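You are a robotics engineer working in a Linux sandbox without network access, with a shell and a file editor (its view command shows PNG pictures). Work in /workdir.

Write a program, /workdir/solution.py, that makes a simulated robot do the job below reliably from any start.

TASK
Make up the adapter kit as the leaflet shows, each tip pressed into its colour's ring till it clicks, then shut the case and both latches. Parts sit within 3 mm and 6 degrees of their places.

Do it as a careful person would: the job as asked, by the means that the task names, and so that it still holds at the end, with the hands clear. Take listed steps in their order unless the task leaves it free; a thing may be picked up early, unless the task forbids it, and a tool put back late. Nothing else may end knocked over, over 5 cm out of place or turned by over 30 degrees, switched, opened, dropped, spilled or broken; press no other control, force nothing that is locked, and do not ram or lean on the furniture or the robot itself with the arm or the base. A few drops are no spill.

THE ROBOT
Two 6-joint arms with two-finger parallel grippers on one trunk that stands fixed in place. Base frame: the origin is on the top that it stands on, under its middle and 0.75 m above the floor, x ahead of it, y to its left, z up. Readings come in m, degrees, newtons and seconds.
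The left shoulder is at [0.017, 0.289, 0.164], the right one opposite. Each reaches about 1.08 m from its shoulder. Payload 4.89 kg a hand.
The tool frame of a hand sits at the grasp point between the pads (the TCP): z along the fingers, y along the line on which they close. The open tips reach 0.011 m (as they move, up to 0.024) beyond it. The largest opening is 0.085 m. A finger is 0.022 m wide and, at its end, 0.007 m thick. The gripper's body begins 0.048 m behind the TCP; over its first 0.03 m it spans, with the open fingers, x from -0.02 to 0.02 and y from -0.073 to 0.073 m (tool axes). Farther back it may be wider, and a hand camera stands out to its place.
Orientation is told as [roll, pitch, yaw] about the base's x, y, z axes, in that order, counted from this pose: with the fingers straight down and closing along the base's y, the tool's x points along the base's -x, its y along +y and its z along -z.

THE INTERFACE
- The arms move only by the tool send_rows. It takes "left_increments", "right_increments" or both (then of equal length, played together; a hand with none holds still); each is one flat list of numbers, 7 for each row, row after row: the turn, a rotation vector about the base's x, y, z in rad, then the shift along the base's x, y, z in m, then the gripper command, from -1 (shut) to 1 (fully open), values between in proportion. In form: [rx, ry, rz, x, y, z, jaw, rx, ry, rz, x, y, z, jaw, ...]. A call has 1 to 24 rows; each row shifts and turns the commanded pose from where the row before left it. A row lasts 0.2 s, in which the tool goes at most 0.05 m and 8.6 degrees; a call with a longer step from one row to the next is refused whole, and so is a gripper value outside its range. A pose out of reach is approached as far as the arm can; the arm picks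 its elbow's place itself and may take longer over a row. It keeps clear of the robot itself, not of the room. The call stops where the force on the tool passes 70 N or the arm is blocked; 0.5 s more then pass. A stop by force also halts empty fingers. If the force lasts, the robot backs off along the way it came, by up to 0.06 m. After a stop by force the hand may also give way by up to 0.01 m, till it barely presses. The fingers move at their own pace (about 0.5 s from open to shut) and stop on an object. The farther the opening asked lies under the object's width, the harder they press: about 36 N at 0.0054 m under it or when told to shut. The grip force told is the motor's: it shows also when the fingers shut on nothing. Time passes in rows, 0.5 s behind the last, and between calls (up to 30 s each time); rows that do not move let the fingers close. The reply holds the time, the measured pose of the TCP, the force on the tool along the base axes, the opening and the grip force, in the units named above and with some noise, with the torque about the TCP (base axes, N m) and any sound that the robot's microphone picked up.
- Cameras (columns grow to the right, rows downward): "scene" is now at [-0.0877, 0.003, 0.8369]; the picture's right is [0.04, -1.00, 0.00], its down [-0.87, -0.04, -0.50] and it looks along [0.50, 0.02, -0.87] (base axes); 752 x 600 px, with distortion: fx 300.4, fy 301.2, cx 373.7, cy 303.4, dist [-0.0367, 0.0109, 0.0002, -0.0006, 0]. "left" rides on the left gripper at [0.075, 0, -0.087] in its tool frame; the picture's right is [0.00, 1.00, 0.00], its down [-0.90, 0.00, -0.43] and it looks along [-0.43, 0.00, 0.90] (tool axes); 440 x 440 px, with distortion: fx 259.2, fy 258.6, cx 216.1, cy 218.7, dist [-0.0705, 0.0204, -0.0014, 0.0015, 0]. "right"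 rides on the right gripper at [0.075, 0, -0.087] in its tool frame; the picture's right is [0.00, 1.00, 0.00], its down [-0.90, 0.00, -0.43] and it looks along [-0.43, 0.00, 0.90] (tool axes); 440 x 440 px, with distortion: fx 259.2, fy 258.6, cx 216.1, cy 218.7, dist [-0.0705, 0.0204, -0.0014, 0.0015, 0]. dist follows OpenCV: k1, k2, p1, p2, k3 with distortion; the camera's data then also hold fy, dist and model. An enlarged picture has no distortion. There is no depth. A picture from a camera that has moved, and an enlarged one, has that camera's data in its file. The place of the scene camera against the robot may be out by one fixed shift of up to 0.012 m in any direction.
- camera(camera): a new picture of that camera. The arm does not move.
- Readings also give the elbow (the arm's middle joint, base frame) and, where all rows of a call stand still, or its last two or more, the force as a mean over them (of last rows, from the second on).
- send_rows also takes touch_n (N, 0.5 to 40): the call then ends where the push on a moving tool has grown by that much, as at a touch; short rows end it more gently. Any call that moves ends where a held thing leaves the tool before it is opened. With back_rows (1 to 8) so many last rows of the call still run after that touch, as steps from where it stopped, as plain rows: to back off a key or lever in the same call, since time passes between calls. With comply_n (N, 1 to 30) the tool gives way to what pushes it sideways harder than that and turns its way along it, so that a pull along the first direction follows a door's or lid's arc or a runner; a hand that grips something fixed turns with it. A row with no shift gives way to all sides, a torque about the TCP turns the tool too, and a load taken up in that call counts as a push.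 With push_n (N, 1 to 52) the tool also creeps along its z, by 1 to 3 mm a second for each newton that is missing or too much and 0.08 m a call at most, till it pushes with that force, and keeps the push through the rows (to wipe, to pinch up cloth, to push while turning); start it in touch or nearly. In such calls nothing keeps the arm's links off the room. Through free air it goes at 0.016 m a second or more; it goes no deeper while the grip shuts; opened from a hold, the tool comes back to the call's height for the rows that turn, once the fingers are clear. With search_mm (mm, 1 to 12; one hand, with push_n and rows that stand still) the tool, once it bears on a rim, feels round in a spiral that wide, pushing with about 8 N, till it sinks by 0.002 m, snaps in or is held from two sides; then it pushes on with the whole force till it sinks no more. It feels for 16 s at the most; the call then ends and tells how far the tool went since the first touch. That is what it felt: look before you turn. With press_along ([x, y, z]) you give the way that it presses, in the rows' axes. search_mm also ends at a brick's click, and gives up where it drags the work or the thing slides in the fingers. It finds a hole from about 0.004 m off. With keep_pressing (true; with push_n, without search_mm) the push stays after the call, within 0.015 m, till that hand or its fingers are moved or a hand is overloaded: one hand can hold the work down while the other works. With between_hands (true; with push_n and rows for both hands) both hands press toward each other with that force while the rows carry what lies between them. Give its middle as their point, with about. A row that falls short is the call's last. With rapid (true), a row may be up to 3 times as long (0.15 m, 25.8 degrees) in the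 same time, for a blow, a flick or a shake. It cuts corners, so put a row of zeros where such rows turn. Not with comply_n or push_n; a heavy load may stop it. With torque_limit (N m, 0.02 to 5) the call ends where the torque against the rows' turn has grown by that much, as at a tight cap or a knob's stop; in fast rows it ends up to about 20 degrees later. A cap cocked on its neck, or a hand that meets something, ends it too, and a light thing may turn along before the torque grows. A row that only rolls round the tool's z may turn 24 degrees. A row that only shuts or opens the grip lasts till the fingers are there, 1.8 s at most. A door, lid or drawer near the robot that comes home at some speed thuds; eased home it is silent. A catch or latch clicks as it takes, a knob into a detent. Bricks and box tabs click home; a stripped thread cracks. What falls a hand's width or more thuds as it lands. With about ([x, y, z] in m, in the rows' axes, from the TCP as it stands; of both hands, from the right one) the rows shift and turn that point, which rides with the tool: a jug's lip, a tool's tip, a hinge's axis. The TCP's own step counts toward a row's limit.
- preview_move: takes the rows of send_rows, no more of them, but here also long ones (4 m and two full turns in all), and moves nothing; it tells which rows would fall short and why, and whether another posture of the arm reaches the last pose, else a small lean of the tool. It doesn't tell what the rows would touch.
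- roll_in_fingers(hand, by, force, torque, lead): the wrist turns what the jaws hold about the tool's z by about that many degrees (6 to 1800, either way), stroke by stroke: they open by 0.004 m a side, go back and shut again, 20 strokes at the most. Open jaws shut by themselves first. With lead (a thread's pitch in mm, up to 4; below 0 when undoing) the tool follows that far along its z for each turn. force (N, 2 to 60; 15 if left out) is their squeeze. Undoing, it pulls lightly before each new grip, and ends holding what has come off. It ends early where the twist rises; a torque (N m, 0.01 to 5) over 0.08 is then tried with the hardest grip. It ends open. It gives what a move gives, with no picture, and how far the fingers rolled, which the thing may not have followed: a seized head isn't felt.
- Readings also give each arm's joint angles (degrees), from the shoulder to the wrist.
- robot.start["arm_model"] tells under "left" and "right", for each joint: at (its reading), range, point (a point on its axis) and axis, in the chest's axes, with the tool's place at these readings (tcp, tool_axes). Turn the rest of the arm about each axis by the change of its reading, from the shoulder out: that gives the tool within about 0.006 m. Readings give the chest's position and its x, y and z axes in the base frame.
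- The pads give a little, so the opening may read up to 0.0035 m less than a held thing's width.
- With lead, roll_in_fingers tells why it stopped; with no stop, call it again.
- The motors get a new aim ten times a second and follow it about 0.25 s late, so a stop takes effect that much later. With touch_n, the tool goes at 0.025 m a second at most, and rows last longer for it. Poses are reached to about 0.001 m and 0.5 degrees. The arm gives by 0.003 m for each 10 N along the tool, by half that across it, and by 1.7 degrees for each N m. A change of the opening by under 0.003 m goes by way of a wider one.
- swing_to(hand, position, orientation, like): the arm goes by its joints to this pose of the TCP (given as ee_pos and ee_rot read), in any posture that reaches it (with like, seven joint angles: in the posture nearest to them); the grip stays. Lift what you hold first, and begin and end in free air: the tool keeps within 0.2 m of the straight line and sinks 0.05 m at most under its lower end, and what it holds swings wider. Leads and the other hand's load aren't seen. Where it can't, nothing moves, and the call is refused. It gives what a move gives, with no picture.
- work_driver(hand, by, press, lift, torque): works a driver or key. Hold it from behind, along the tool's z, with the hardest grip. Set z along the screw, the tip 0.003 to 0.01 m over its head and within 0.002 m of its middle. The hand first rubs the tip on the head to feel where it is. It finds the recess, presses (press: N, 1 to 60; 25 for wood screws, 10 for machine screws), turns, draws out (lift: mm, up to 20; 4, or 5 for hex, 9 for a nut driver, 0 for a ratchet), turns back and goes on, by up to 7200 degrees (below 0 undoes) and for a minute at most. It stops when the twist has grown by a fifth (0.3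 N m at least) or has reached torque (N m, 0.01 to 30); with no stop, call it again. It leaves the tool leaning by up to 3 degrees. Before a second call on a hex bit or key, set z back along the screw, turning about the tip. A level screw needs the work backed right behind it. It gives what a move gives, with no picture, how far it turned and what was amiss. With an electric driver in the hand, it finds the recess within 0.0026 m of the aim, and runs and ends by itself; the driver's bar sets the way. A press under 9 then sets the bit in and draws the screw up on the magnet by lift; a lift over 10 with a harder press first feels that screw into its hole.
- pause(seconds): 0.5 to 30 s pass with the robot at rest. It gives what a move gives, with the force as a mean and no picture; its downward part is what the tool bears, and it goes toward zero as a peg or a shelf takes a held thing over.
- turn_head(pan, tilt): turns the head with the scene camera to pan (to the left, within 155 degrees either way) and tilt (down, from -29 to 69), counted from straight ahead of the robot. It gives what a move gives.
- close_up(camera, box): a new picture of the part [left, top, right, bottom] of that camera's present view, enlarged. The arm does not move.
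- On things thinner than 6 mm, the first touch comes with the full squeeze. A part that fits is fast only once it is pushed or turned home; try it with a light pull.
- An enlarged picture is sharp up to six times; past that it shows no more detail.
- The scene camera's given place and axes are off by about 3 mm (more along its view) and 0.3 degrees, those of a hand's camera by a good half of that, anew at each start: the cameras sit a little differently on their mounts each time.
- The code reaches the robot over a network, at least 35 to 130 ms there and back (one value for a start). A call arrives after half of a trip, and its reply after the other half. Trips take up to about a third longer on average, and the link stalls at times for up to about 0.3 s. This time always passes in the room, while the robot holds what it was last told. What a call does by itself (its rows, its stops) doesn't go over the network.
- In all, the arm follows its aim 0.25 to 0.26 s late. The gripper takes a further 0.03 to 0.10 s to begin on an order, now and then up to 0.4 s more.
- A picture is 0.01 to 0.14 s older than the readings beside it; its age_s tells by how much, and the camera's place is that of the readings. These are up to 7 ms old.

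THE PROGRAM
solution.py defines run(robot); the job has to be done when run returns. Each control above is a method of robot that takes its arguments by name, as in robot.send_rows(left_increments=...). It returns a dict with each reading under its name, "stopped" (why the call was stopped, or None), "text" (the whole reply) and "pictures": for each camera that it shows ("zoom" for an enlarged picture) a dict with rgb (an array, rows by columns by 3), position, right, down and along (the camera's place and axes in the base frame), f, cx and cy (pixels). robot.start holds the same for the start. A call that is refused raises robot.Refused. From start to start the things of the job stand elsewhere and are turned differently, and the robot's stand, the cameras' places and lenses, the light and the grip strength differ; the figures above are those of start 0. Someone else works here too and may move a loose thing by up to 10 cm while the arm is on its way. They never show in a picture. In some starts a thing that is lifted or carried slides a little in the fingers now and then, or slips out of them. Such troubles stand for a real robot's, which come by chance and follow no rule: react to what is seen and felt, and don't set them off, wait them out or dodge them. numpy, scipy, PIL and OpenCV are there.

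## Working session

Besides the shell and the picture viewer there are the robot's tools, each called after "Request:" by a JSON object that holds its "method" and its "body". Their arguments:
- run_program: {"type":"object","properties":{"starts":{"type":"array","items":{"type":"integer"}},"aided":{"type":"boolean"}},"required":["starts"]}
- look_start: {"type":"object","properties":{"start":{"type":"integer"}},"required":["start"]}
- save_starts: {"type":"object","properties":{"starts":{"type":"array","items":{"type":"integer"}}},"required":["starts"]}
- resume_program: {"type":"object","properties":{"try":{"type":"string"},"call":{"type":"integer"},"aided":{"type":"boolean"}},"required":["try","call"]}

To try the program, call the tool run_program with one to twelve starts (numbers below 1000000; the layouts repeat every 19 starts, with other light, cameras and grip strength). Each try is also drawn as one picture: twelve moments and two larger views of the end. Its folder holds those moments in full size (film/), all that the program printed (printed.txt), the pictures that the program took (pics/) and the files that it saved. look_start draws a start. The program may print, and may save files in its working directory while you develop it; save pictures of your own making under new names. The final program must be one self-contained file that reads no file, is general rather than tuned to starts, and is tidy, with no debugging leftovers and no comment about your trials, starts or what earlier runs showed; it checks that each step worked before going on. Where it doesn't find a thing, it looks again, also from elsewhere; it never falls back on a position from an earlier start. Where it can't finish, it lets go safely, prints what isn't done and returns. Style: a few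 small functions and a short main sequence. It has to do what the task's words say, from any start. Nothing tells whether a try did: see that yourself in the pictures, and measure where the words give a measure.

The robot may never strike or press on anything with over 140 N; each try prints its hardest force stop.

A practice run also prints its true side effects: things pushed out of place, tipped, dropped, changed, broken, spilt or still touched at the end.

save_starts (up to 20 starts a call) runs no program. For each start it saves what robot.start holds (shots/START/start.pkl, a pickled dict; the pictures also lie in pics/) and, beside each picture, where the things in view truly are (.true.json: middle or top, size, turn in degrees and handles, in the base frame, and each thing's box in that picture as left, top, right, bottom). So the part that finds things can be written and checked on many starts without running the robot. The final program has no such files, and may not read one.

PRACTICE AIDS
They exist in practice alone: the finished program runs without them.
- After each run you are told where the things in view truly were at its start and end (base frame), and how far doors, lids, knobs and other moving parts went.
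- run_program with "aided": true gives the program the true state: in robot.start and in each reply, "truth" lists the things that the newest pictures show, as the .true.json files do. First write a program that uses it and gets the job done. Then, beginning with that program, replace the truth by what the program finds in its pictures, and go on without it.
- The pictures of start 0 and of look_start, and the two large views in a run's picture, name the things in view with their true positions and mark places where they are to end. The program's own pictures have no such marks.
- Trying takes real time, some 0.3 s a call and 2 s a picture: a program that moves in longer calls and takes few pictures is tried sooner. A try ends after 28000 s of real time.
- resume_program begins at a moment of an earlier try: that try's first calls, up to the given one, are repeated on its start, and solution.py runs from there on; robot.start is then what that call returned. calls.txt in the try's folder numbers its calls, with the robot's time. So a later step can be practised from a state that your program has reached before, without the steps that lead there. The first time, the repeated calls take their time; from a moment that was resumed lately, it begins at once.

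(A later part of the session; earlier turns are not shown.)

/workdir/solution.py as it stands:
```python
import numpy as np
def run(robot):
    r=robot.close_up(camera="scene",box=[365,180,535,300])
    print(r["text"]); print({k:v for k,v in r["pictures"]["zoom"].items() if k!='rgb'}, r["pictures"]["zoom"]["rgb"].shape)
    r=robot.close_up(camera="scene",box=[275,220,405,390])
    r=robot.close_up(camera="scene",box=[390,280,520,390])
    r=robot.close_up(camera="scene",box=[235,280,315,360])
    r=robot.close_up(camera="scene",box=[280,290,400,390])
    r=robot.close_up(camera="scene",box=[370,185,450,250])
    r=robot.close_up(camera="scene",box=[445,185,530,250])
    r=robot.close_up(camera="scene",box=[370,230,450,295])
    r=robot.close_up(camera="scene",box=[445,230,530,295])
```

```bash
cd /workdir; ls -R runs/003_start0; sed -n 150,400p /tmp/all.txt
```

```text
runs/003_start0:
calls.txt
film
film.png
pics
printed.txt
solution.py

runs/003_start0/film:
00_0s.png
01_0s.png
02_0s.png
03_0s.png
04_0s.png
05_0s.png
06_1s.png
07_1s.png
08_1s.png
09_1s.png
10_1s.png
11_1s.png

runs/003_start0/pics:
000_left.json
000_left.png
000_right.json
000_right.png
000_scene.json
000_scene.png
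001_zoom.json
001_zoom.png
002_zoom.json
002_zoom.png
003_zoom.json
003_zoom.png
004_zoom.json
004_zoom.png
005_zoom.json
005_zoom.png
006_zoom.json
006_zoom.png
007_zoom.json
007_zoom.png
008_zoom.json
008_zoom.png
009_zoom.json
009_zoom.png
   pink barrel tip        [0.212, -0.346, 0.017] 30.0 0 [0.0, 0.033]  
   purple barrel tip      [0.294, -0.112, 0.006] -174.0 90 [-0.001, 0.013]  
   green barrel tip       [0.381, -0.119, 0.017] -159.0 0 [0.0, 0.033]  
   black barrel tip       [0.202, -0.006, 0.017] -102.0 0 [0.0, 0.033]  
==  9 [0.5594, -0.0438, 0.3214] [0.0, 0.0, 0.0] [0.4276, -0.4998, 0.2948] [-0.1, -0.1, 0.0] [-1.3, 62.5] [-0.0908 -0.0016  0.8341] 376.6
   kit case               [0.275, 0.067, 0.011] 165.0 0 [0.0, 0.022]  
   white power brick      [0.425, 0.309, 0.019] -88.0 0 [0.004, 0.034]  
   tied white lead        [0.356, 0.304, 0.016] -91.0 0 [0.004, 0.028]  
   black car plug         [0.27, 0.336, 0.016] 93.0 0 [0.004, 0.027]  
   slant pin mains head   [0.451, -0.211, 0.028] -69.0 31 [0.0, 0.056]  
   round pin mains head   [0.383, -0.178, 0.041] -90.0 0 [0.016, 0.065]  
   flat pin mains head    [0.307, -0.409, 0.018] 131.0 0 [0.0, 0.036]  
   three pin mains head   [0.395, -0.391, 0.021] -154.0 0 [0.0, 0.042]  
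   white barrel tip       [0.454, -0.375, 0.006] 179.0 90 [0.0, 0.012]  
   yellow barrel tip      [0.43, -0.443, 0.017] -159.0 0 [0.0, 0.033]  
   orange barrel tip      [0.425, -0.106, 0.017] 118.0 0 [0.0, 0.033]  
   red barrel tip         [0.465, -0.054, 0.017] 119.0 0 [0.0, 0.033]  
   purple barrel tip      [0.21, -0.22, 0.017] -146.0 0 [0.0, 0.033]  
   blue barrel tip        [0.201, -0.19, 0.017] -77.0 0 [0.0, 0.033]  
   teal barrel tip        [0.205, -0.27, 0.017] -123.0 0 [0.0, 0.033]  
   green barrel tip       [0.395, -0.11, 0.006] 176.0 90 [-0.001, 0.013]  
==  10 [0.4731, -0.0406, 0.2634] [0.0, 0.0, 0.0] [0.4421, -0.4492, 0.2463] [0.0, 0.0, 0.0] [1.3, 65.8] [-0.0953  0.0014  0.8302] 378.8
   kit case               [0.307, 0.114, 0.011] -88.0 0 [0.0, 0.022]  
   white power brick      [0.346, 0.375, 0.019] -89.0 0 [0.004, 0.034]  
   tied white lead        [0.277, 0.371, 0.016] -92.0 0 [0.004, 0.028]  
   black car plug         [0.431, 0.33, 0.012] 98.0 0 [0.0, 0.023]  
   slant pin mains head   [0.316, -0.283, 0.035] -22.0 0 [0.016, 0.053]  
   round pin mains head   [0.147, -0.134, 0.03] 73.0 33 [0.0, 0.06]  
   flat pin mains head    [0.221, -0.233, 0.034] -166.0 0 [0.016, 0.052]  
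   three pin mains head   [0.262, -0.351, 0.021] -104.0 0 [0.0, 0.042]  
   white barrel tip       [0.315, -0.384, 0.006] -165.0 90 [0.0, 0.012]  
   orange barrel tip      [0.408, -0.216, 0.017] -11.0 0 [0.0, 0.033]  
   red barrel tip         [0.387, -0.066, 0.017] 64.0 0 [0.0, 0.033]  
   pink barrel tip        [0.376, -0.353, 0.017] 166.0 0 [0.0, 0.033]  
   purple barrel tip      [0.16, -0.231, 0.017] -113.0 0 [0.0, 0.033]  
   blue barrel tip        [0.161, 0.032, 0.017] 42.0 0 [0.0, 0.033]  
   teal barrel tip        [0.316, -0.347, 0.017] 29.0 0 [0.0, 0.033]  
   green barrel tip       [0.175, -0.031, 0.017] -39.0 0 [0.0, 0.033]  
==  11 [0.5562, 0.0727, 0.3281] [0.0, 0.0, 0.0] [0.5606, -0.4658, 0.341] [0.0, 0.0, 0.0] [7.9, 61.3] [-0.0897  0.0098  0.8355] 336.3
   kit case               [0.323, 0.059, 0.011] -96.0 0 [0.0, 0.022]  
   white power brick      [0.39, 0.334, 0.019] -106.0 0 [0.004, 0.034]  
   tied white lead        [0.323, 0.35, 0.016] -109.0 0 [0.004, 0.028]  
   black car plug         [0.245, 0.333, 0.016] 171.0 0 [0.004, 0.027]  
   slant pin mains head   [0.327, -0.268, 0.035] -111.0 0 [0.016, 0.053]  
   round pin mains head   [0.416, -0.181, 0.041] -139.0 0 [0.016, 0.065]  
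   flat pin mains head    [0.377, -0.331, 0.034] -175.0 0 [0.016, 0.052]  
   three pin mains head   [0.244, -0.261, 0.037] -142.0 0 [0.016, 0.058]  
   white barrel tip       [0.215, -0.211, 0.006] 174.0 90 [-0.002, 0.015]  
   yellow barrel tip      [0.444, -0.389, 0.017] 28.0 0 [0.0, 0.033]  
   orange barrel tip      [0.295, -0.119, 0.017] 78.0 0 [0.0, 0.033]  
   red barrel tip         [0.26, -0.383, 0.017] -87.0 0 [0.0, 0.033]  
   pink barrel tip        [0.225, -0.122, 0.017] 165.0 0 [0.0, 0.033]  
   purple barrel tip      [0.354, -0.402, 0.017] -46.0 0 [0.0, 0.033]  
   blue barrel tip        [0.451, -0.327, 0.006] 73.0 90 [-0.001, 0.013]  
   green barrel tip       [0.347, -0.11, 0.006] 7.0 90 [-0.001, 0.013]  
==  12 [0.3877, -0.0254, 0.3284] [0.0, 0.0, 0.0] [0.4251, -0.4498, 0.3218] [0.0, 0.0, 0.0] [2.4, 64.4] [-0.0935  0.0028  0.8318] 388.0
   kit case               [0.309, 0.117, 0.011] -91.0 0 [0.0, 0.022]  
   white power brick      [0.329, 0.402, 0.019] -82.0 0 [0.004, 0.034]  
   tied white lead        [0.261, 0.39, 0.016] -85.0 0 [0.004, 0.028]  
   black car plug         [0.18, 0.366, 0.016] 103.0 0 [0.004, 0.027]  
   slant pin mains head   [0.237, -0.063, 0.019] -2.0 0 [0.0, 0.037]  
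   round pin mains head   [0.408, -0.229, 0.033] -133.0 23 [0.0, 0.065]  
   flat pin mains head    [0.202, -0.161, 0.034] -118.0 0 [0.016, 0.052]  
   three pin mains head   [0.265, -0.341, 0.029] 51.0 21 [0.0, 0.057]  
   white barrel tip       [0.397, -0.396, 0.006] 21.0 90 [0.0, 0.012]  
   yellow barrel tip      [0.304, -0.071, 0.017] -105.0 0 [0.0, 0.033]  
   orange barrel tip      [0.178, 0.148, 0.017] 78.0 0 [0.0, 0.033]  
   pink barrel tip        [0.389, -0.331, 0.017] 77.0 0 [0.0, 0.033]  
   purple barrel tip      [0.156, -0.141, 0.017] -31.0 0 [0.0, 0.033]  
   blue barrel tip        [0.154, -0.195, 0.017] -12.0 0 [0.0, 0.033]  
   teal barrel tip        [0.157, -0.261, 0.017] 127.0 0 [0.0, 0.033]  
   green barrel tip       [0.355, -0.326, 0.017] 73.0 0 [0.0, 0.033]  
==  13 [0.386, -0.0441, 0.301] [0.0, 0.0, 0.0] [0.375, -0.511, 0.2434] [-0.1, 0.0, 0.0] [6.1, 63.1] [-0.0918  0.0073  0.8334] 309.0
   kit case               [0.284, 0.104, 0.011] -87.0 0 [0.0, 0.022]  
   white power brick      [0.333, 0.376, 0.019] -86.0 0 [0.004, 0.034]  
   tied white lead        [0.218, 0.405, 0.016] 65.0 0 [0.004, 0.028]  
   black car plug         [0.419, 0.306, 0.012] 60.0 0 [0.0, 0.023]  
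   slant pin mains head   [0.326, -0.297, 0.035] -149.0 0 [0.016, 0.053]  
   round pin mains head   [0.406, -0.102, 0.033] 31.0 27 [0.0, 0.066]  
   flat pin mains head    [0.248, -0.231, 0.034] -107.0 0 [0.016, 0.052]  
   three pin mains head   [0.271, -0.122, 0.037] -175.0 0 [0.016, 0.058]  
   yellow barrel tip      [0.152, -0.201, 0.017] -131.0 0 [0.0, 0.033]  
   orange barrel tip      [0.253, -0.387, 0.017] -23.0 0 [0.0, 0.033]  
   red barrel tip         [0.403, -0.247, 0.017] 87.0 0 [0.0, 0.033]  
   pink barrel tip        [0.203, -0.372, 0.017] -117.0 0 [0.0, 0.033]  
   purple barrel tip      [0.409, -0.324, 0.017] 178.0 0 [0.0, 0.033]  
   blue barrel tip        [0.153, -0.082, 0.017] -161.0 0 [0.0, 0.033]  
   teal barrel tip        [0.355, -0.384, 0.017] 18.0 0 [0.0, 0.033]  
   green barrel tip       [0.412, -0.157, 0.017] 42.0 0 [0.0, 0.033]  
==  14 [0.474, -0.0282, 0.2543] [0.0, 0.0, 0.0] [0.4911, -0.6325, 0.2616] [-0.1, -0.1, 0.0] [-3.7, 63.9] [-0.0928 -0.0043  0.8325] 335.0
   kit case               [0.305, 0.1, 0.011] -90.0 0 [0.0, 0.022]  
   white power brick      [0.358, 0.404, 0.019] -89.0 0 [0.004, 0.034]  
   tied white lead        [0.289, 0.4, 0.016] -92.0 0 [0.004, 0.028]  
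   black car plug         [0.206, 0.283, 0.012] -11.0 0 [0.0, 0.023]  
   slant pin mains head   [0.256, -0.108, 0.035] -131.0 0 [0.016, 0.053]  
   round pin mains head   [0.151, -0.329, 0.03] -158.0 25 [0.0, 0.061]  
   flat pin mains head    [0.332, -0.304, 0.034] -75.0 0 [0.016, 0.052]  
   three pin mains head   [0.409, -0.219, 0.027] 178.0 28 [0.0, 0.055]  
   yellow barrel tip      [0.195, -0.07, 0.017] -114.0 0 [0.0, 0.033]  
   orange barrel tip      [0.158, -0.254, 0.017] 170.0 0 [0.0, 0.033]  
   purple barrel tip      [0.394, -0.302, 0.017] 37.0 0 [0.0, 0.033]  
   blue barrel tip        [0.205, -0.12, 0.023] -90.0 0 [0.006, 0.039]  
   teal barrel tip        [0.154, -0.057, 0.017] 100.0 0 [0.0, 0.033]  
   green barrel tip       [0.158, -0.021, 0.017] 154.0 0 [0.0, 0.033]  
   black barrel tip       [0.307, -0.361, 0.017] 15.0 0 [0.0, 0.033]  
   kit case lid           [0.471, 0.1, 0.109] None None None [0.409, 0.1, 0.022] 108.0
==  15 [0.5584, 0.0516, 0.3482] [0.0, 0.0, 0.0] [0.5329, -0.4228, 0.2556] [0.0, 0.0, 0.0] [1.7, 61.6] [-0.0894  0.0021  0.8352] 377.8
   kit case               [0.305, 0.1, 0.011] -90.0 0 [0.0, 0.022]  
   white power brick      [0.355, 0.402, 0.019] -104.0 0 [0.004, 0.034]  
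   tied white lead        [0.272, 0.398, 0.016] 76.0 0 [0.004, 0.028]  
   black car plug         [0.232, 0.441, 0.016] -102.0 0 [0.004, 0.027]  
   slant pin mains head   [0.164, -0.046, 0.019] -16.0 0 [0.0, 0.037]  
   round pin mains head   [0.247, -0.222, 0.041] -106.0 0 [0.016, 0.065]  
   flat pin mains head    [0.324, -0.119, 0.034] -162.0 0 [0.016, 0.052]  
   three pin mains head   [0.251, -0.37, 0.021] 31.0 0 [0.0, 0.042]  
   white barrel tip       [0.205, -0.162, 0.023] -90.0 0 [0.006, 0.039]  
   yellow barrel tip      [0.385, -0.074, 0.017] 170.0 0 [0.0, 0.033]  
   orange barrel tip      [0.158, -0.196, 0.017] -18.0 0 [0.0, 0.033]  
   red barrel tip         [0.152, -0.141, 0.017] 65.0 0 [0.0, 0.033]  
   pink barrel tip        [0.155, 0.045, 0.017] -144.0 0 [0.0, 0.033]  
   teal barrel tip        [0.24, -0.066, 0.017] -97.0 0 [0.0, 0.033]  
   green barrel tip       [0.355, -0.349, 0.017] -41.0 0 [0.0, 0.033]  
   black barrel tip       [0.41, -0.196, 0.006] 86.0 90 [-0.001, 0.013]  
==  16 [0.5604, 0.0248, 0.2598] [0.0, 0.0, 0.0] [0.5145, -0.4594, 0.3375] [0.0, 0.0, 0.0] [0.8, 64.5] [-0.0935  0.0009  0.8316] 387.2
   kit case               [0.305, 0.1, 0.011] -90.0 0 [0.0, 0.022]  
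   white power brick      [0.423, 0.433, 0.015] -92.0 0 [0.0, 0.03]  
   tied white lead        [0.266, 0.386, 0.016] -95.0 0 [0.004, 0.028]  
   black car plug         [0.207, 0.398, 0.016] -90.0 0 [0.004, 0.027]  
   slant pin mains head   [0.408, -0.193, 0.019] -88.0 0 [0.0, 0.037]  
   round pin mains head   [0.297, -0.296, 0.041] -93.0 0 [0.016, 0.065]  
   three pin mains head   [0.266, -0.13, 0.037] -80.0 0 [0.016, 0.058]  
   white barrel tip       [0.151, -0.257, 0.006] -83.0 90 [-0.001, 0.013]  
   yellow barrel tip      [0.323, -0.406, 0.017] -106.0 0 [0.0, 0.033]  
   orange barrel tip      [0.409, -0.123, 0.017] -163.0 0 [0.0, 0.033]  
   red barrel tip         [0.156, -0.188, 0.017] 17.0 0 [0.0, 0.033]  
   pink barrel tip        [0.22, -0.068, 0.006] -4.0 90 [-0.001, 0.013]  
   purple barrel tip      [0.375, -0.339, 0.017] -170.0 0 [0.0, 0.033]  
   blue barrel tip        [0.35, -0.074, 0.017] 140.0 0 [0.0, 0.033]  
   green barrel tip       [0.306, -0.358, 0.017] -77.0 0 [0.0, 0.033]  
   black barrel tip       [0.188, -0.067, 0.017] -62.0 0 [0.0, 0.033]  
==  17 [0.4732, -0.0371, 0.3021] [0.0, 0.0, 0.0] [0.4534, -0.5071, 0.307] [-0.1, -0.1, 0.0] [1.1, 62.4] [-0.0905  0.0013  0.8342] 400.5
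   kit case               [0.355, 0.05, 0.011] -90.0 0 [0.0, 0.022]  
   white power brick      [0.401, 0.369, 0.019] -74.0 0 [0.004, 0.034]  
   tied white lead        [0.298, 0.338, 0.016] 61.0 0 [0.004, 0.028]  
   black car plug         [0.219, 0.423, 0.012] -163.0 0 [0.0, 0.023]  
   slant pin mains head   [0.451, -0.146, 0.028] 37.0 29 [0.0, 0.057]  
   round pin mains head   [0.414, -0.298, 0.041] 137.0 0 [0.016, 0.065]  
   flat pin mains head    [0.25, -0.395, 0.018] -73.0 0 [0.0, 0.036]  
   three pin mains head   [0.331, -0.239, 0.037] -95.0 0 [0.016, 0.058]  
   white barrel tip       [0.255, -0.213, 0.023] -143.0 0 [0.006, 0.039]  
   yellow barrel tip      [0.45, -0.354, 0.017] -95.0 0 [0.0, 0.033]  
   orange barrel tip      [0.363, -0.464, 0.017] -55.0 0 [0.0, 0.033]  
   red barrel tip         [0.308, -0.383, 0.017] 123.0 0 [0.0, 0.033]  
   purple barrel tip      [0.356, -0.115, 0.017] -7.0 0 [0.0, 0.033]  
   blue barrel tip        [0.224, 0.023, 0.017] -155.0 0 [0.0, 0.033]  
   teal barrel tip        [0.206, -0.176, 0.017] -70.0 0 [0.0, 0.033]  
   green barrel tip       [0.486, -0.317, 0.017] 156.0 0 [0.0, 0.033]  
==  18 [0.6454, 0.0518, 0.2476] [0.0, 0.0, 0.0] [0.5022, -0.5316, 0.2558] [0.0, -0.1, 0.0] [6.8, 64.9] [-0.0946  0.0078  0.8312] 373.7
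   kit case               [0.355, 0.1, 0.011] -90.0 0 [0.0, 0.022]  
   white power brick      [0.43, 0.402, 0.019] -78.0 0 [0.004, 0.034]  
   black car plug         [0.281, 0.356, 0.016] -88.0 0 [0.004, 0.027]  
   slant pin mains head   [0.458, -0.214, 0.024] -90.0 29 [0.0, 0.049]  
   round pin mains head   [0.296, -0.195, 0.041] -60.0 0 [0.016, 0.065]  
   three pin mains head   [0.351, -0.29, 0.037] 80.0 0 [0.016, 0.058]  
   yellow barrel tip      [0.388, -0.068, 0.017] -46.0 0 [0.0, 0.033]  
   orange barrel tip      [0.311, -0.078, 0.017] 0.0 0 [0.0, 0.033]  
   red barrel tip         [0.374, -0.342, 0.017] 123.0 0 [0.0, 0.033]  
   pink barrel tip        [0.341, -0.064, 0.006] -3.0 90 [-0.001, 0.013]  
   purple barrel tip      [0.227, -0.037, 0.017] -24.0 0 [0.0, 0.033]  
   blue barrel tip        [0.215, -0.227, 0.017] -83.0 0 [0.0, 0.033]  
   teal barrel tip        [0.208, -0.16, 0.006] 79.0 90 [-0.002, 0.015]  
   green barrel tip       [0.328, -0.369, 0.017] 109.0 0 [0.0, 0.033]  
   black barrel tip       [0.2, -0.098, 0.017] 128.0 0 [0.0, 0.033]  
   kit case lid           [0.521, 0.1, 0.109] None None None [0.459, 0.1, 0.022] 108.0
```

View /workdir/runs/003_start0/pics/001_zoom.png

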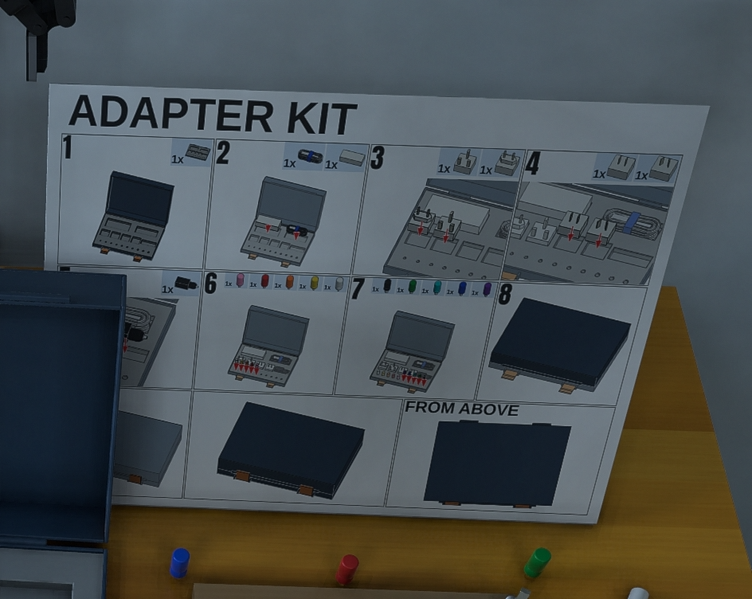

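View /workdir/runs/003_start0/pics/005_zoom.png

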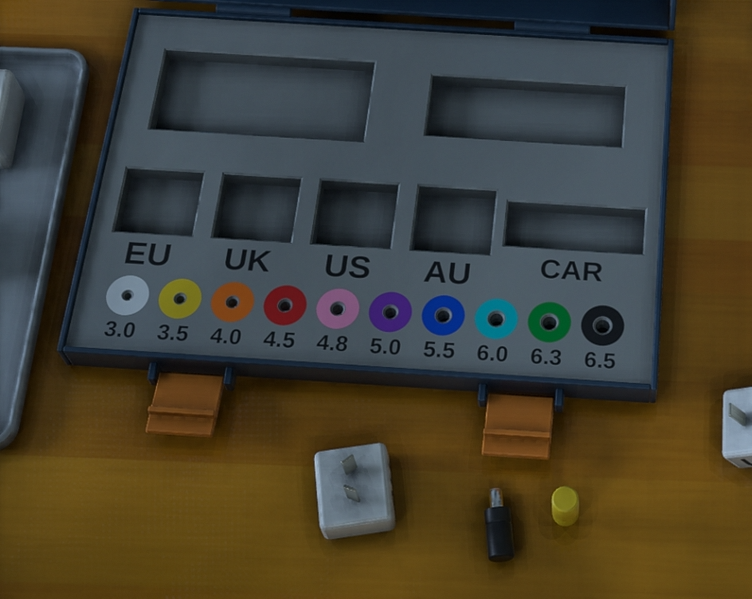

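View /workdir/runs/003_start0/pics/003_zoom.png

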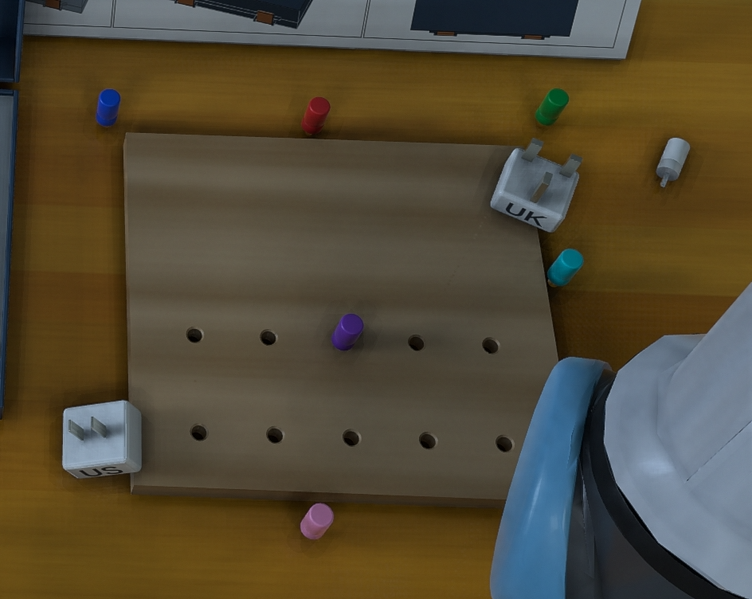

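View /workdir/runs/003_start0/film.png

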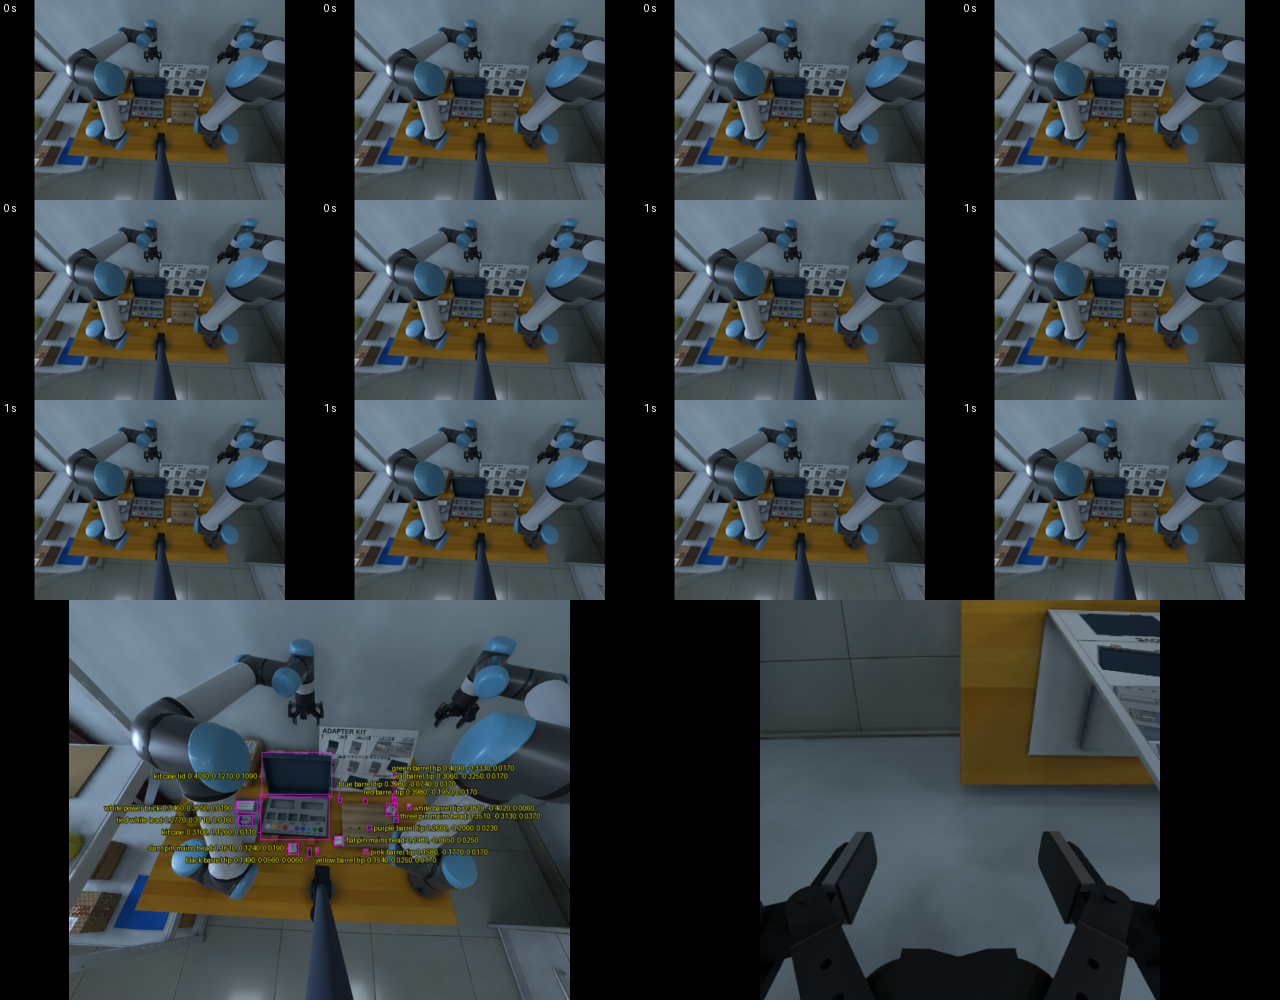

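```bash
cd /workdir; mkdir -p dev out; cat > dev/common.py <<'E'
import numpy as np, cv2, pickle, json, glob, os
def load_start(s):
    return pickle.load(open(f'/workdir/shots/{s}/start.pkl','rb'))
def truth(s):
    t={}
    for c in ['scene','left','right']:
        for x in json.load(open(f'/workdir/shots/{s}/pics/000_{c}.true.json'))['things']: t[x['name']]=x
    return t
def load_pic(path):
    p=json.load(open(path.replace('.png','.json')))
    for k in ['position','right','down','along','dist']:
        if k in p: p[k]=np.array(p[k])
    p['rgb']=cv2.imread(path)[:,:,::-1].copy()
    return p
def project(p,P):
    P=np.asarray(P,float)-p['position']
    z=P@p['along']; x=P@p['right']/z; y=P@p['down']/z
    if p.get('dist') is not None:
        k1,k2,p1,p2,k3=p['dist']; r2=x*x+y*y; g=1+k1*r2+k2*r2*r2+k3*r2**3
        x,y=x*g+2*p1*x*y+p2*(r2+2*x*x), y*g+p1*(r2+2*y*y)+2*p2*x*y
    return np.stack([p['f']*x+p['cx'],p.get('fy',p['f'])*y+p['cy']],-1)
def ortho(p,x0,x1,y0,y1,res,z=0):
    xs=np.arange(x1,x0,-res); ys=np.arange(y1,y0,-res)
    X,Y=np.meshgrid(xs,ys,indexing='ij')
    uv=project(p,np.stack([X,Y,np.full_like(X,z)],-1)).astype(np.float32)
    return cv2.remap(p['rgb'],uv[...,0],uv[...,1],cv2.INTER_CUBIC)
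def save(name,rgb): cv2.imwrite('/workdir/out/'+name,np.ascontiguousarray(rgb[:,:,::-1]))
def tile(ims,cols):
    h=max(i.shape[0] for i in ims); w=max(i.shape[1] for i in ims)
    rows=-(-len(ims)//cols); o=np.zeros((rows*h,cols*w,3),np.uint8)
    for k,i in enumerate(ims): o[k//cols*h:k//cols*h+i.shape[0],k%cols*w:k%cols*w+i.shape[1]]=i
    return o
E
cd dev; python3 -c "
from common import *
ims=[]
for s in range(19):
    p=load_start(s)['pictures']['scene']
    o=ortho(p,0.05,0.75,-0.6,0.6,0.0016)
    o=np.clip(o*1.5,0,255).astype(np.uint8)
    cv2.putText(o,str(s),(5,25),0,1,(255,255,0),2)
    ims.append(o)
save('a0.png',tile(ims[:6],2));save('a1.png',tile(ims[6:12],2));save('a2.png',tile(ims[12:],2))
"
```

```text
(no output)
```

View /workdir/out/a0.png

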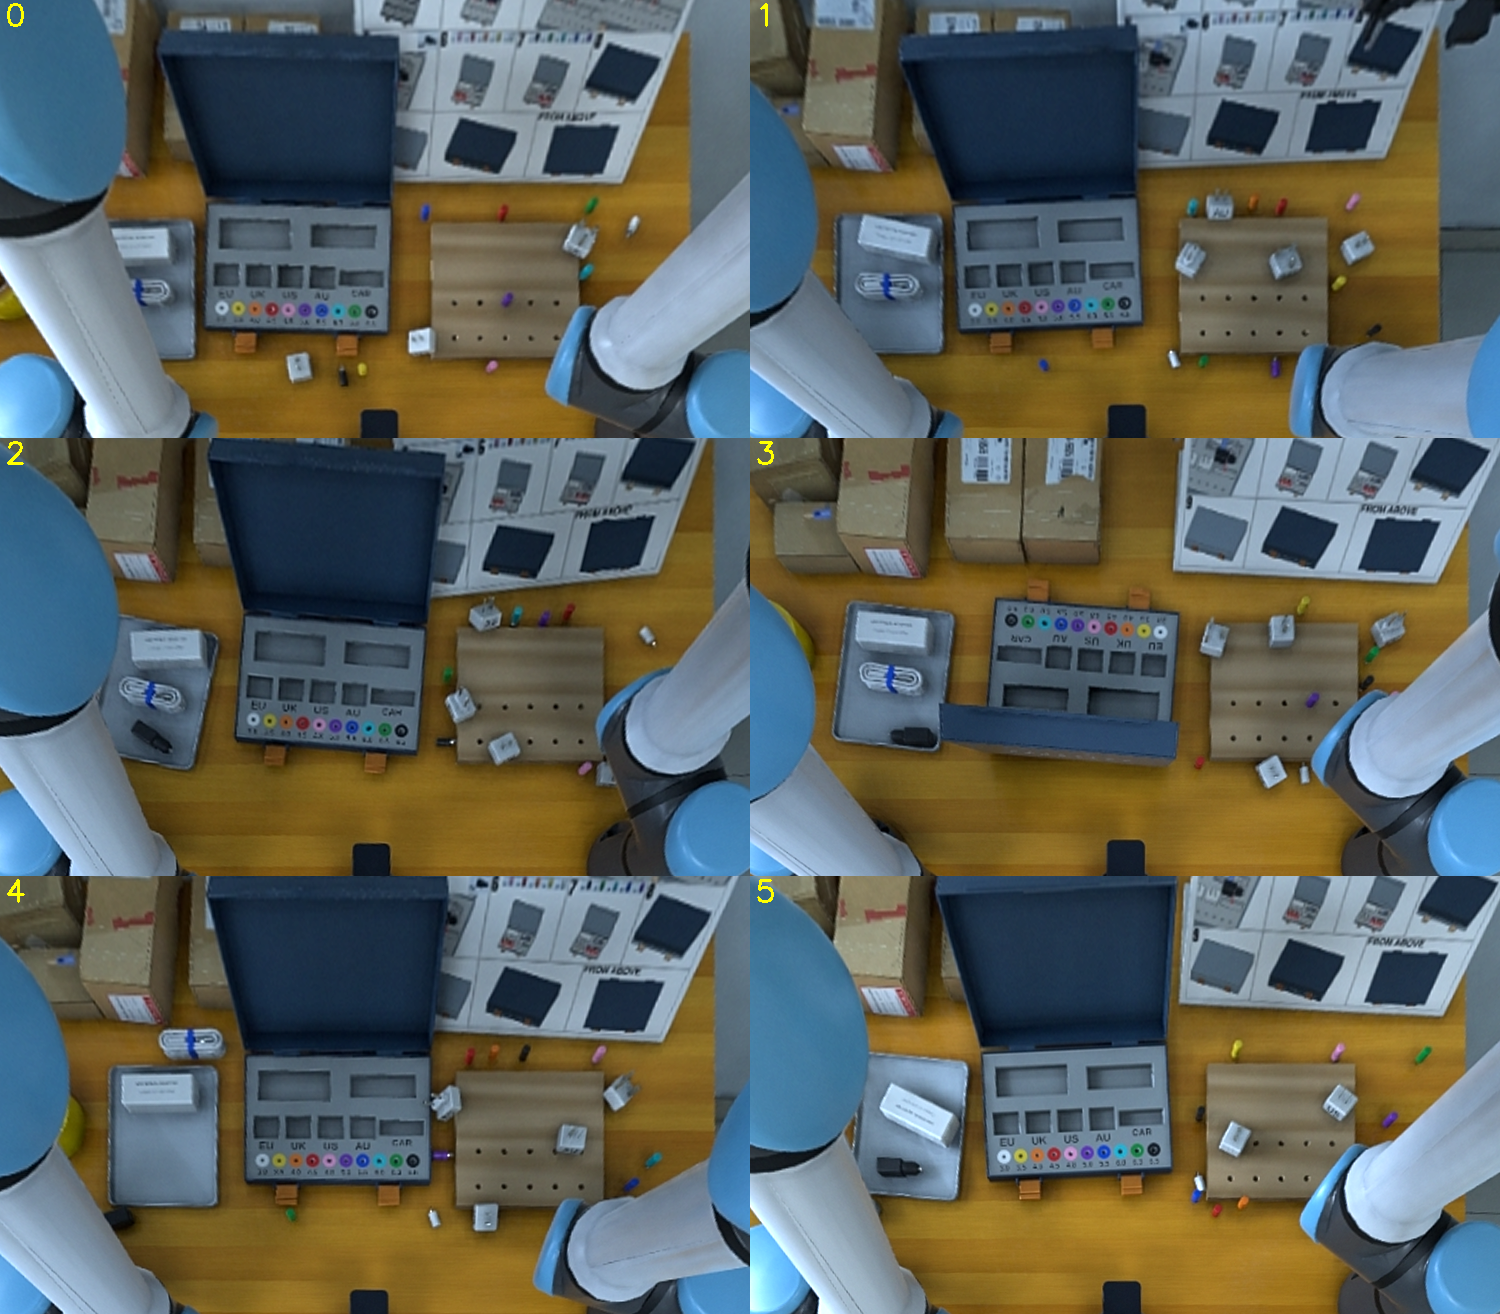

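View /workdir/out/a1.png

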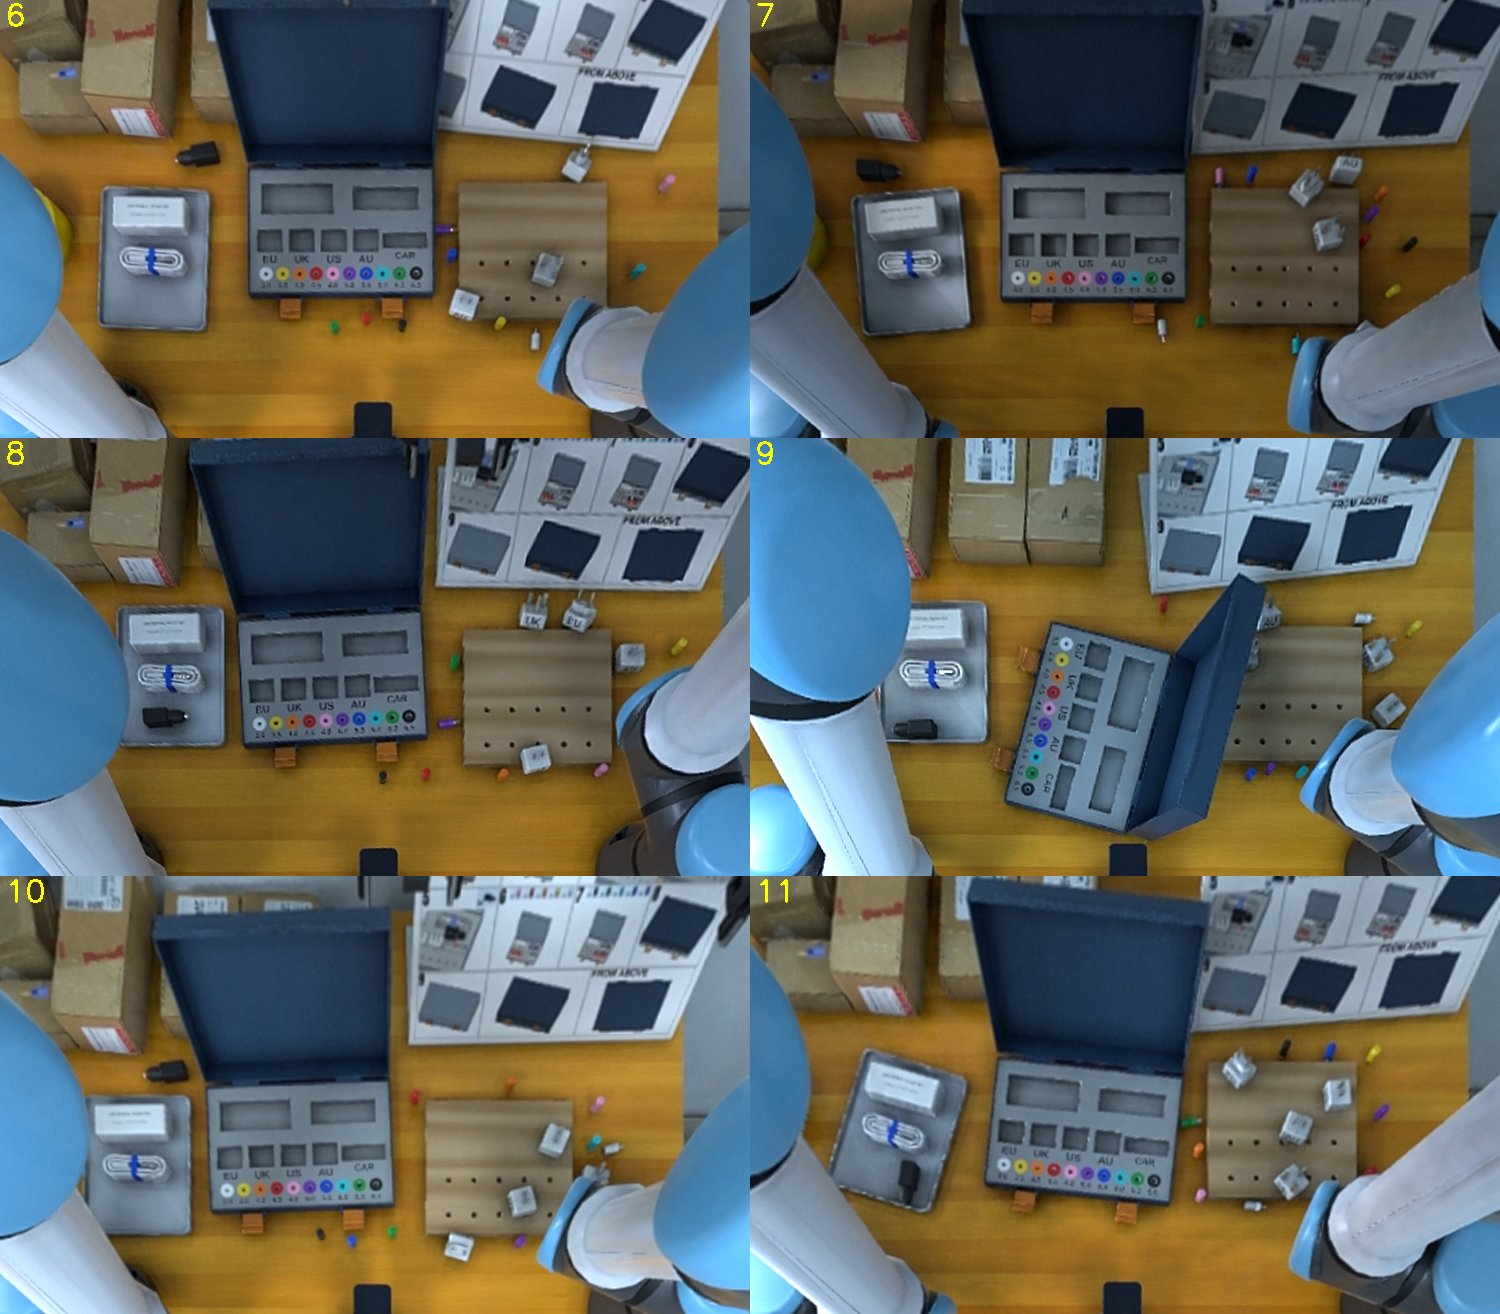

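View /workdir/out/a2.png

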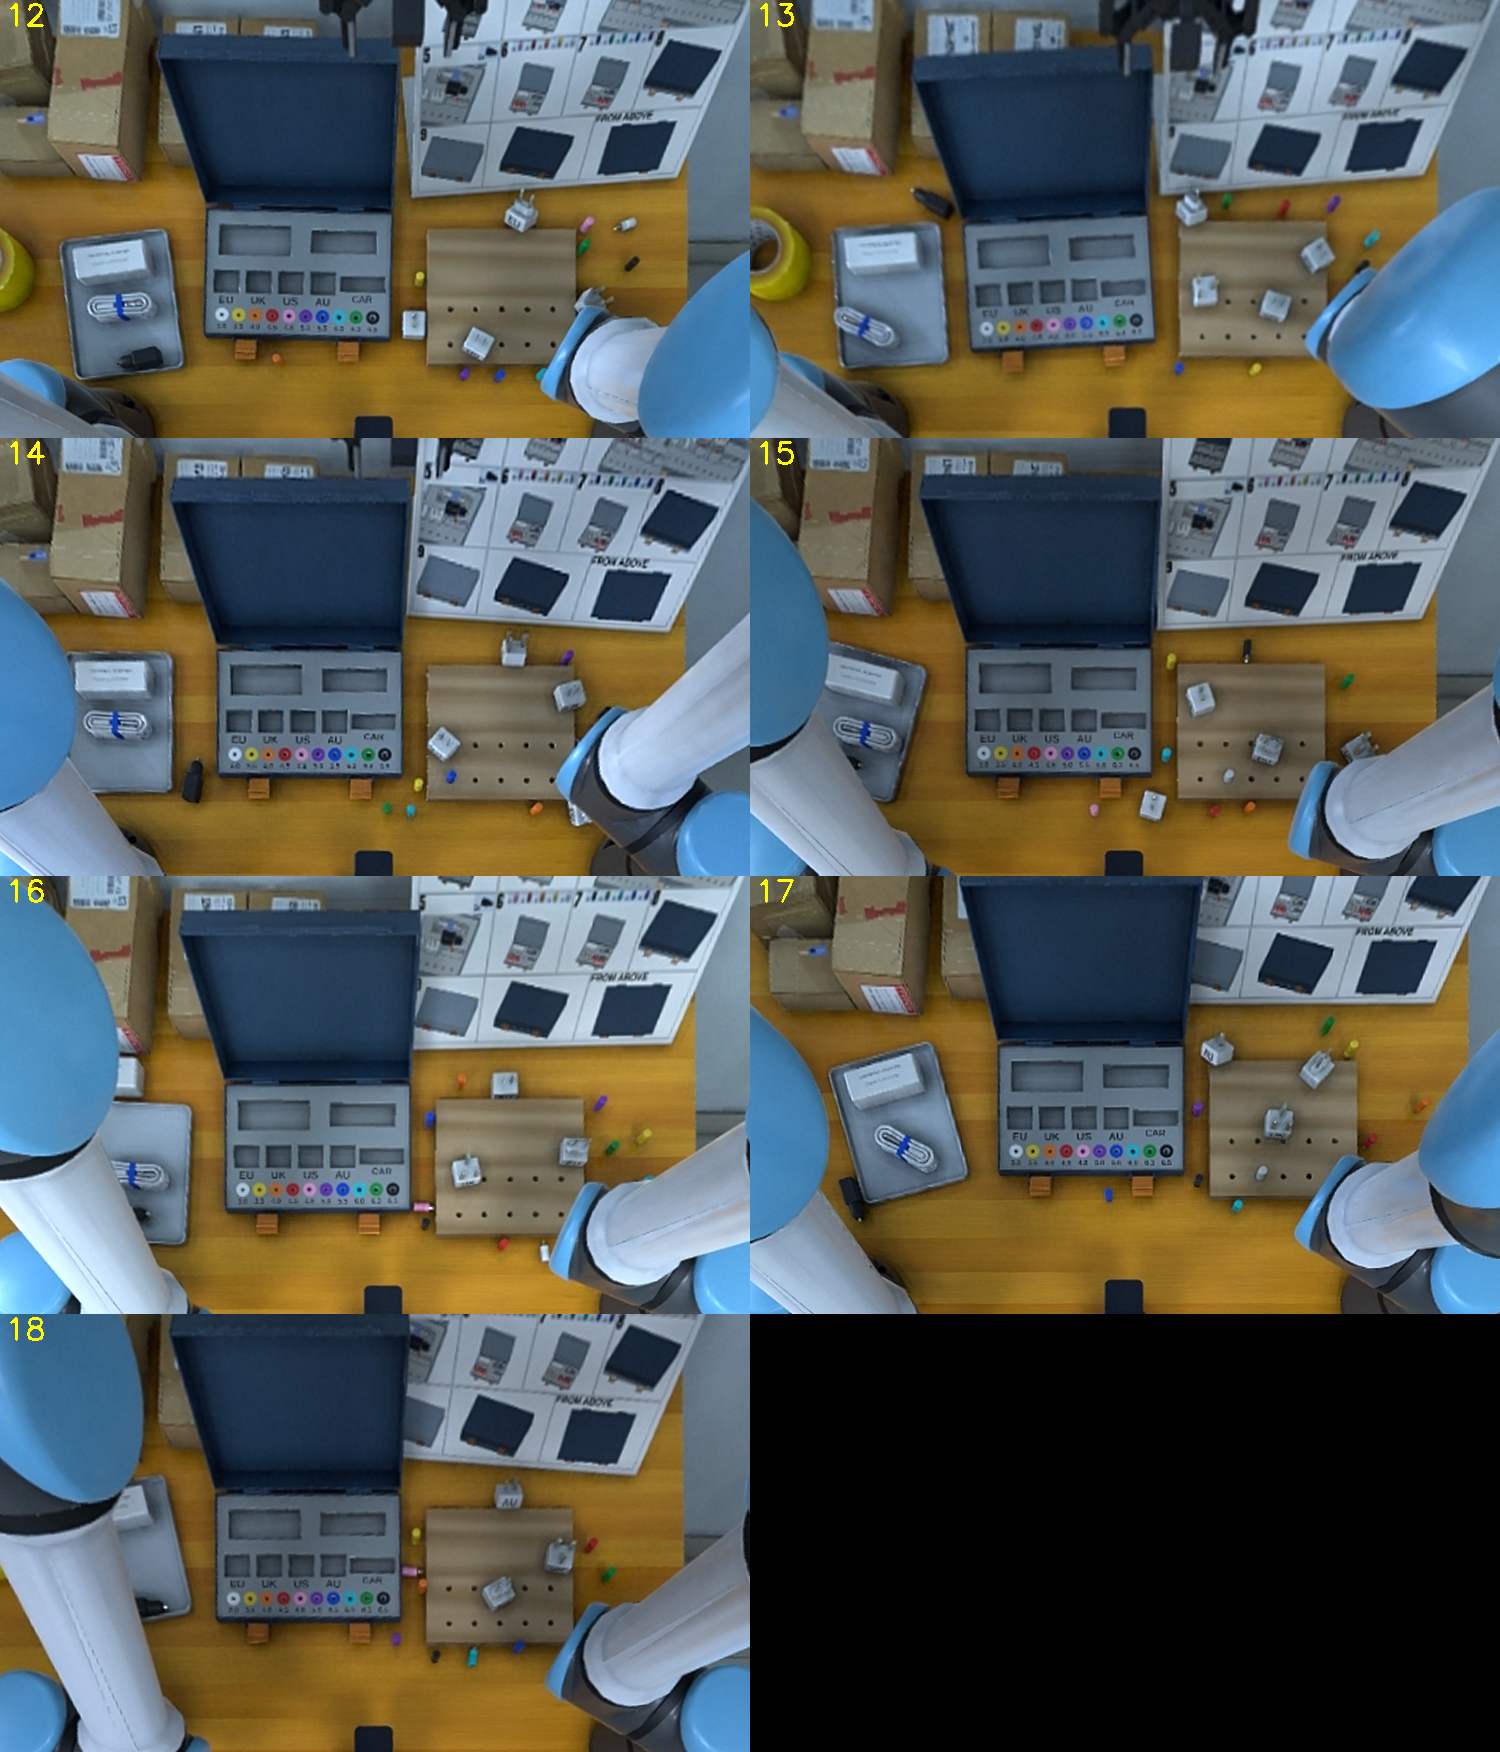

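```bash
cd /workdir; cat > dev/lib0.py <<'E'
import numpy as np, cv2, time, pickle
from scipy.spatial.transform import Rotation as Rot
R0=np.diag([-1.,1,-1])
def rpy(r,p,y): return Rot.from_euler('xyz',[r,p,y],degrees=True).as_matrix()@R0
class Hand:
    def __init__(s,robot,name): s.robot=robot; s.name=name; s.jaw=1.0; s.take(robot.start)
    def take(s,r):
        s.r=r; s.p=np.array(r[s.name+'_ee_pos']); s.R=rpy(*r[s.name+'_ee_rot']); s.F=np.array(r[s.name+'_wrist_force']); s.q=np.array(r[s.name+'_joint angles']); s.w=r[s.name+'_opening']; return r
    def rows(s,rows,**k):
        return s.take(s.robot.send_rows(**{s.name+'_increments':[float(v) for r in rows for v in r]},**k))
    def go(s,p=None,R=None,jaw=None,step=0.045,**k):
        p=s.p if p is None else np.array(p,float); R=s.R if R is None else R
        if jaw is not None: s.jaw=jaw
        rv=Rot.from_matrix(R@s.R.T).as_rotvec(); d=p-s.p
        n=int(max(1,np.ceil(np.linalg.norm(d)/step),np.ceil(np.linalg.norm(rv)/0.14)))
        rows=[[*(rv/n),*(d/n),s.jaw]]*n
        for i in range(0,n,24):
            r=s.rows(rows[i:i+24],**k)
            if r['stopped']: print('STOP',r['stopped']); break
        return r
    def opening(s,w): return s.go(jaw=float(np.clip(w/0.085*2-1,-1,1)))
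    def show(s,t=''): print(t,s.name,'t',s.r['time'],s.p,s.r[s.name+'_ee_rot'],'F',s.F,'T',s.r[s.name+'_torque'],'w',s.w,'g',s.r[s.name+'_grasp_force'],'q',s.q,s.r['stopped'],[l for l in s.r['text'].split('\n') if not l.startswith(('left_','right_','chest','head','time'))])
def project(p,P):
    P=np.asarray(P,float)-p['position']
    z=P@p['along']; x=P@p['right']/z; y=P@p['down']/z
    if p.get('dist') is not None:
        k1,k2,p1,p2,k3=p['dist']; r2=x*x+y*y; g=1+k1*r2+k2*r2*r2+k3*r2**3
        x,y=x*g+2*p1*x*y+p2*(r2+2*x*x), y*g+p1*(r2+2*y*y)+2*p2*x*y
    return np.stack([p['f']*x+p['cx'],p.get('fy',p['f'])*y+p['cy']],-1)
E
cat dev/lib0.py > solution.py; cat >> solution.py <<'E'
def run(robot):
    R=Hand(robot,'right'); L=Hand(robot,'left')
    t=time.time()
    r=R.go([0.35,-0.30,0.35]); print(r['text'],r.keys(),r['pictures'].keys(),time.time()-t)
    r=R.go([0.42,-0.30,0.30],rpy(0,-30,0)); R.show()
    t=time.time()
    r=robot.camera(camera='right'); print(r['text'],r.keys(),time.time()-t)
    for box in [[0,0,220,220],[110,0,330,220],[220,0,440,220],[110,110,330,330]]:
        r=robot.close_up(camera='right',box=box); print(r['text'],time.time()-t)
    print(robot.preview_move(right_increments=[0,0,0,-0.25,0.05,-0.28,1])['text'])
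    print(robot.preview_move(right_increments=[0,0.52,0,-0.27,0.05,-0.28,1]))
E
```

```text
(no output)
```

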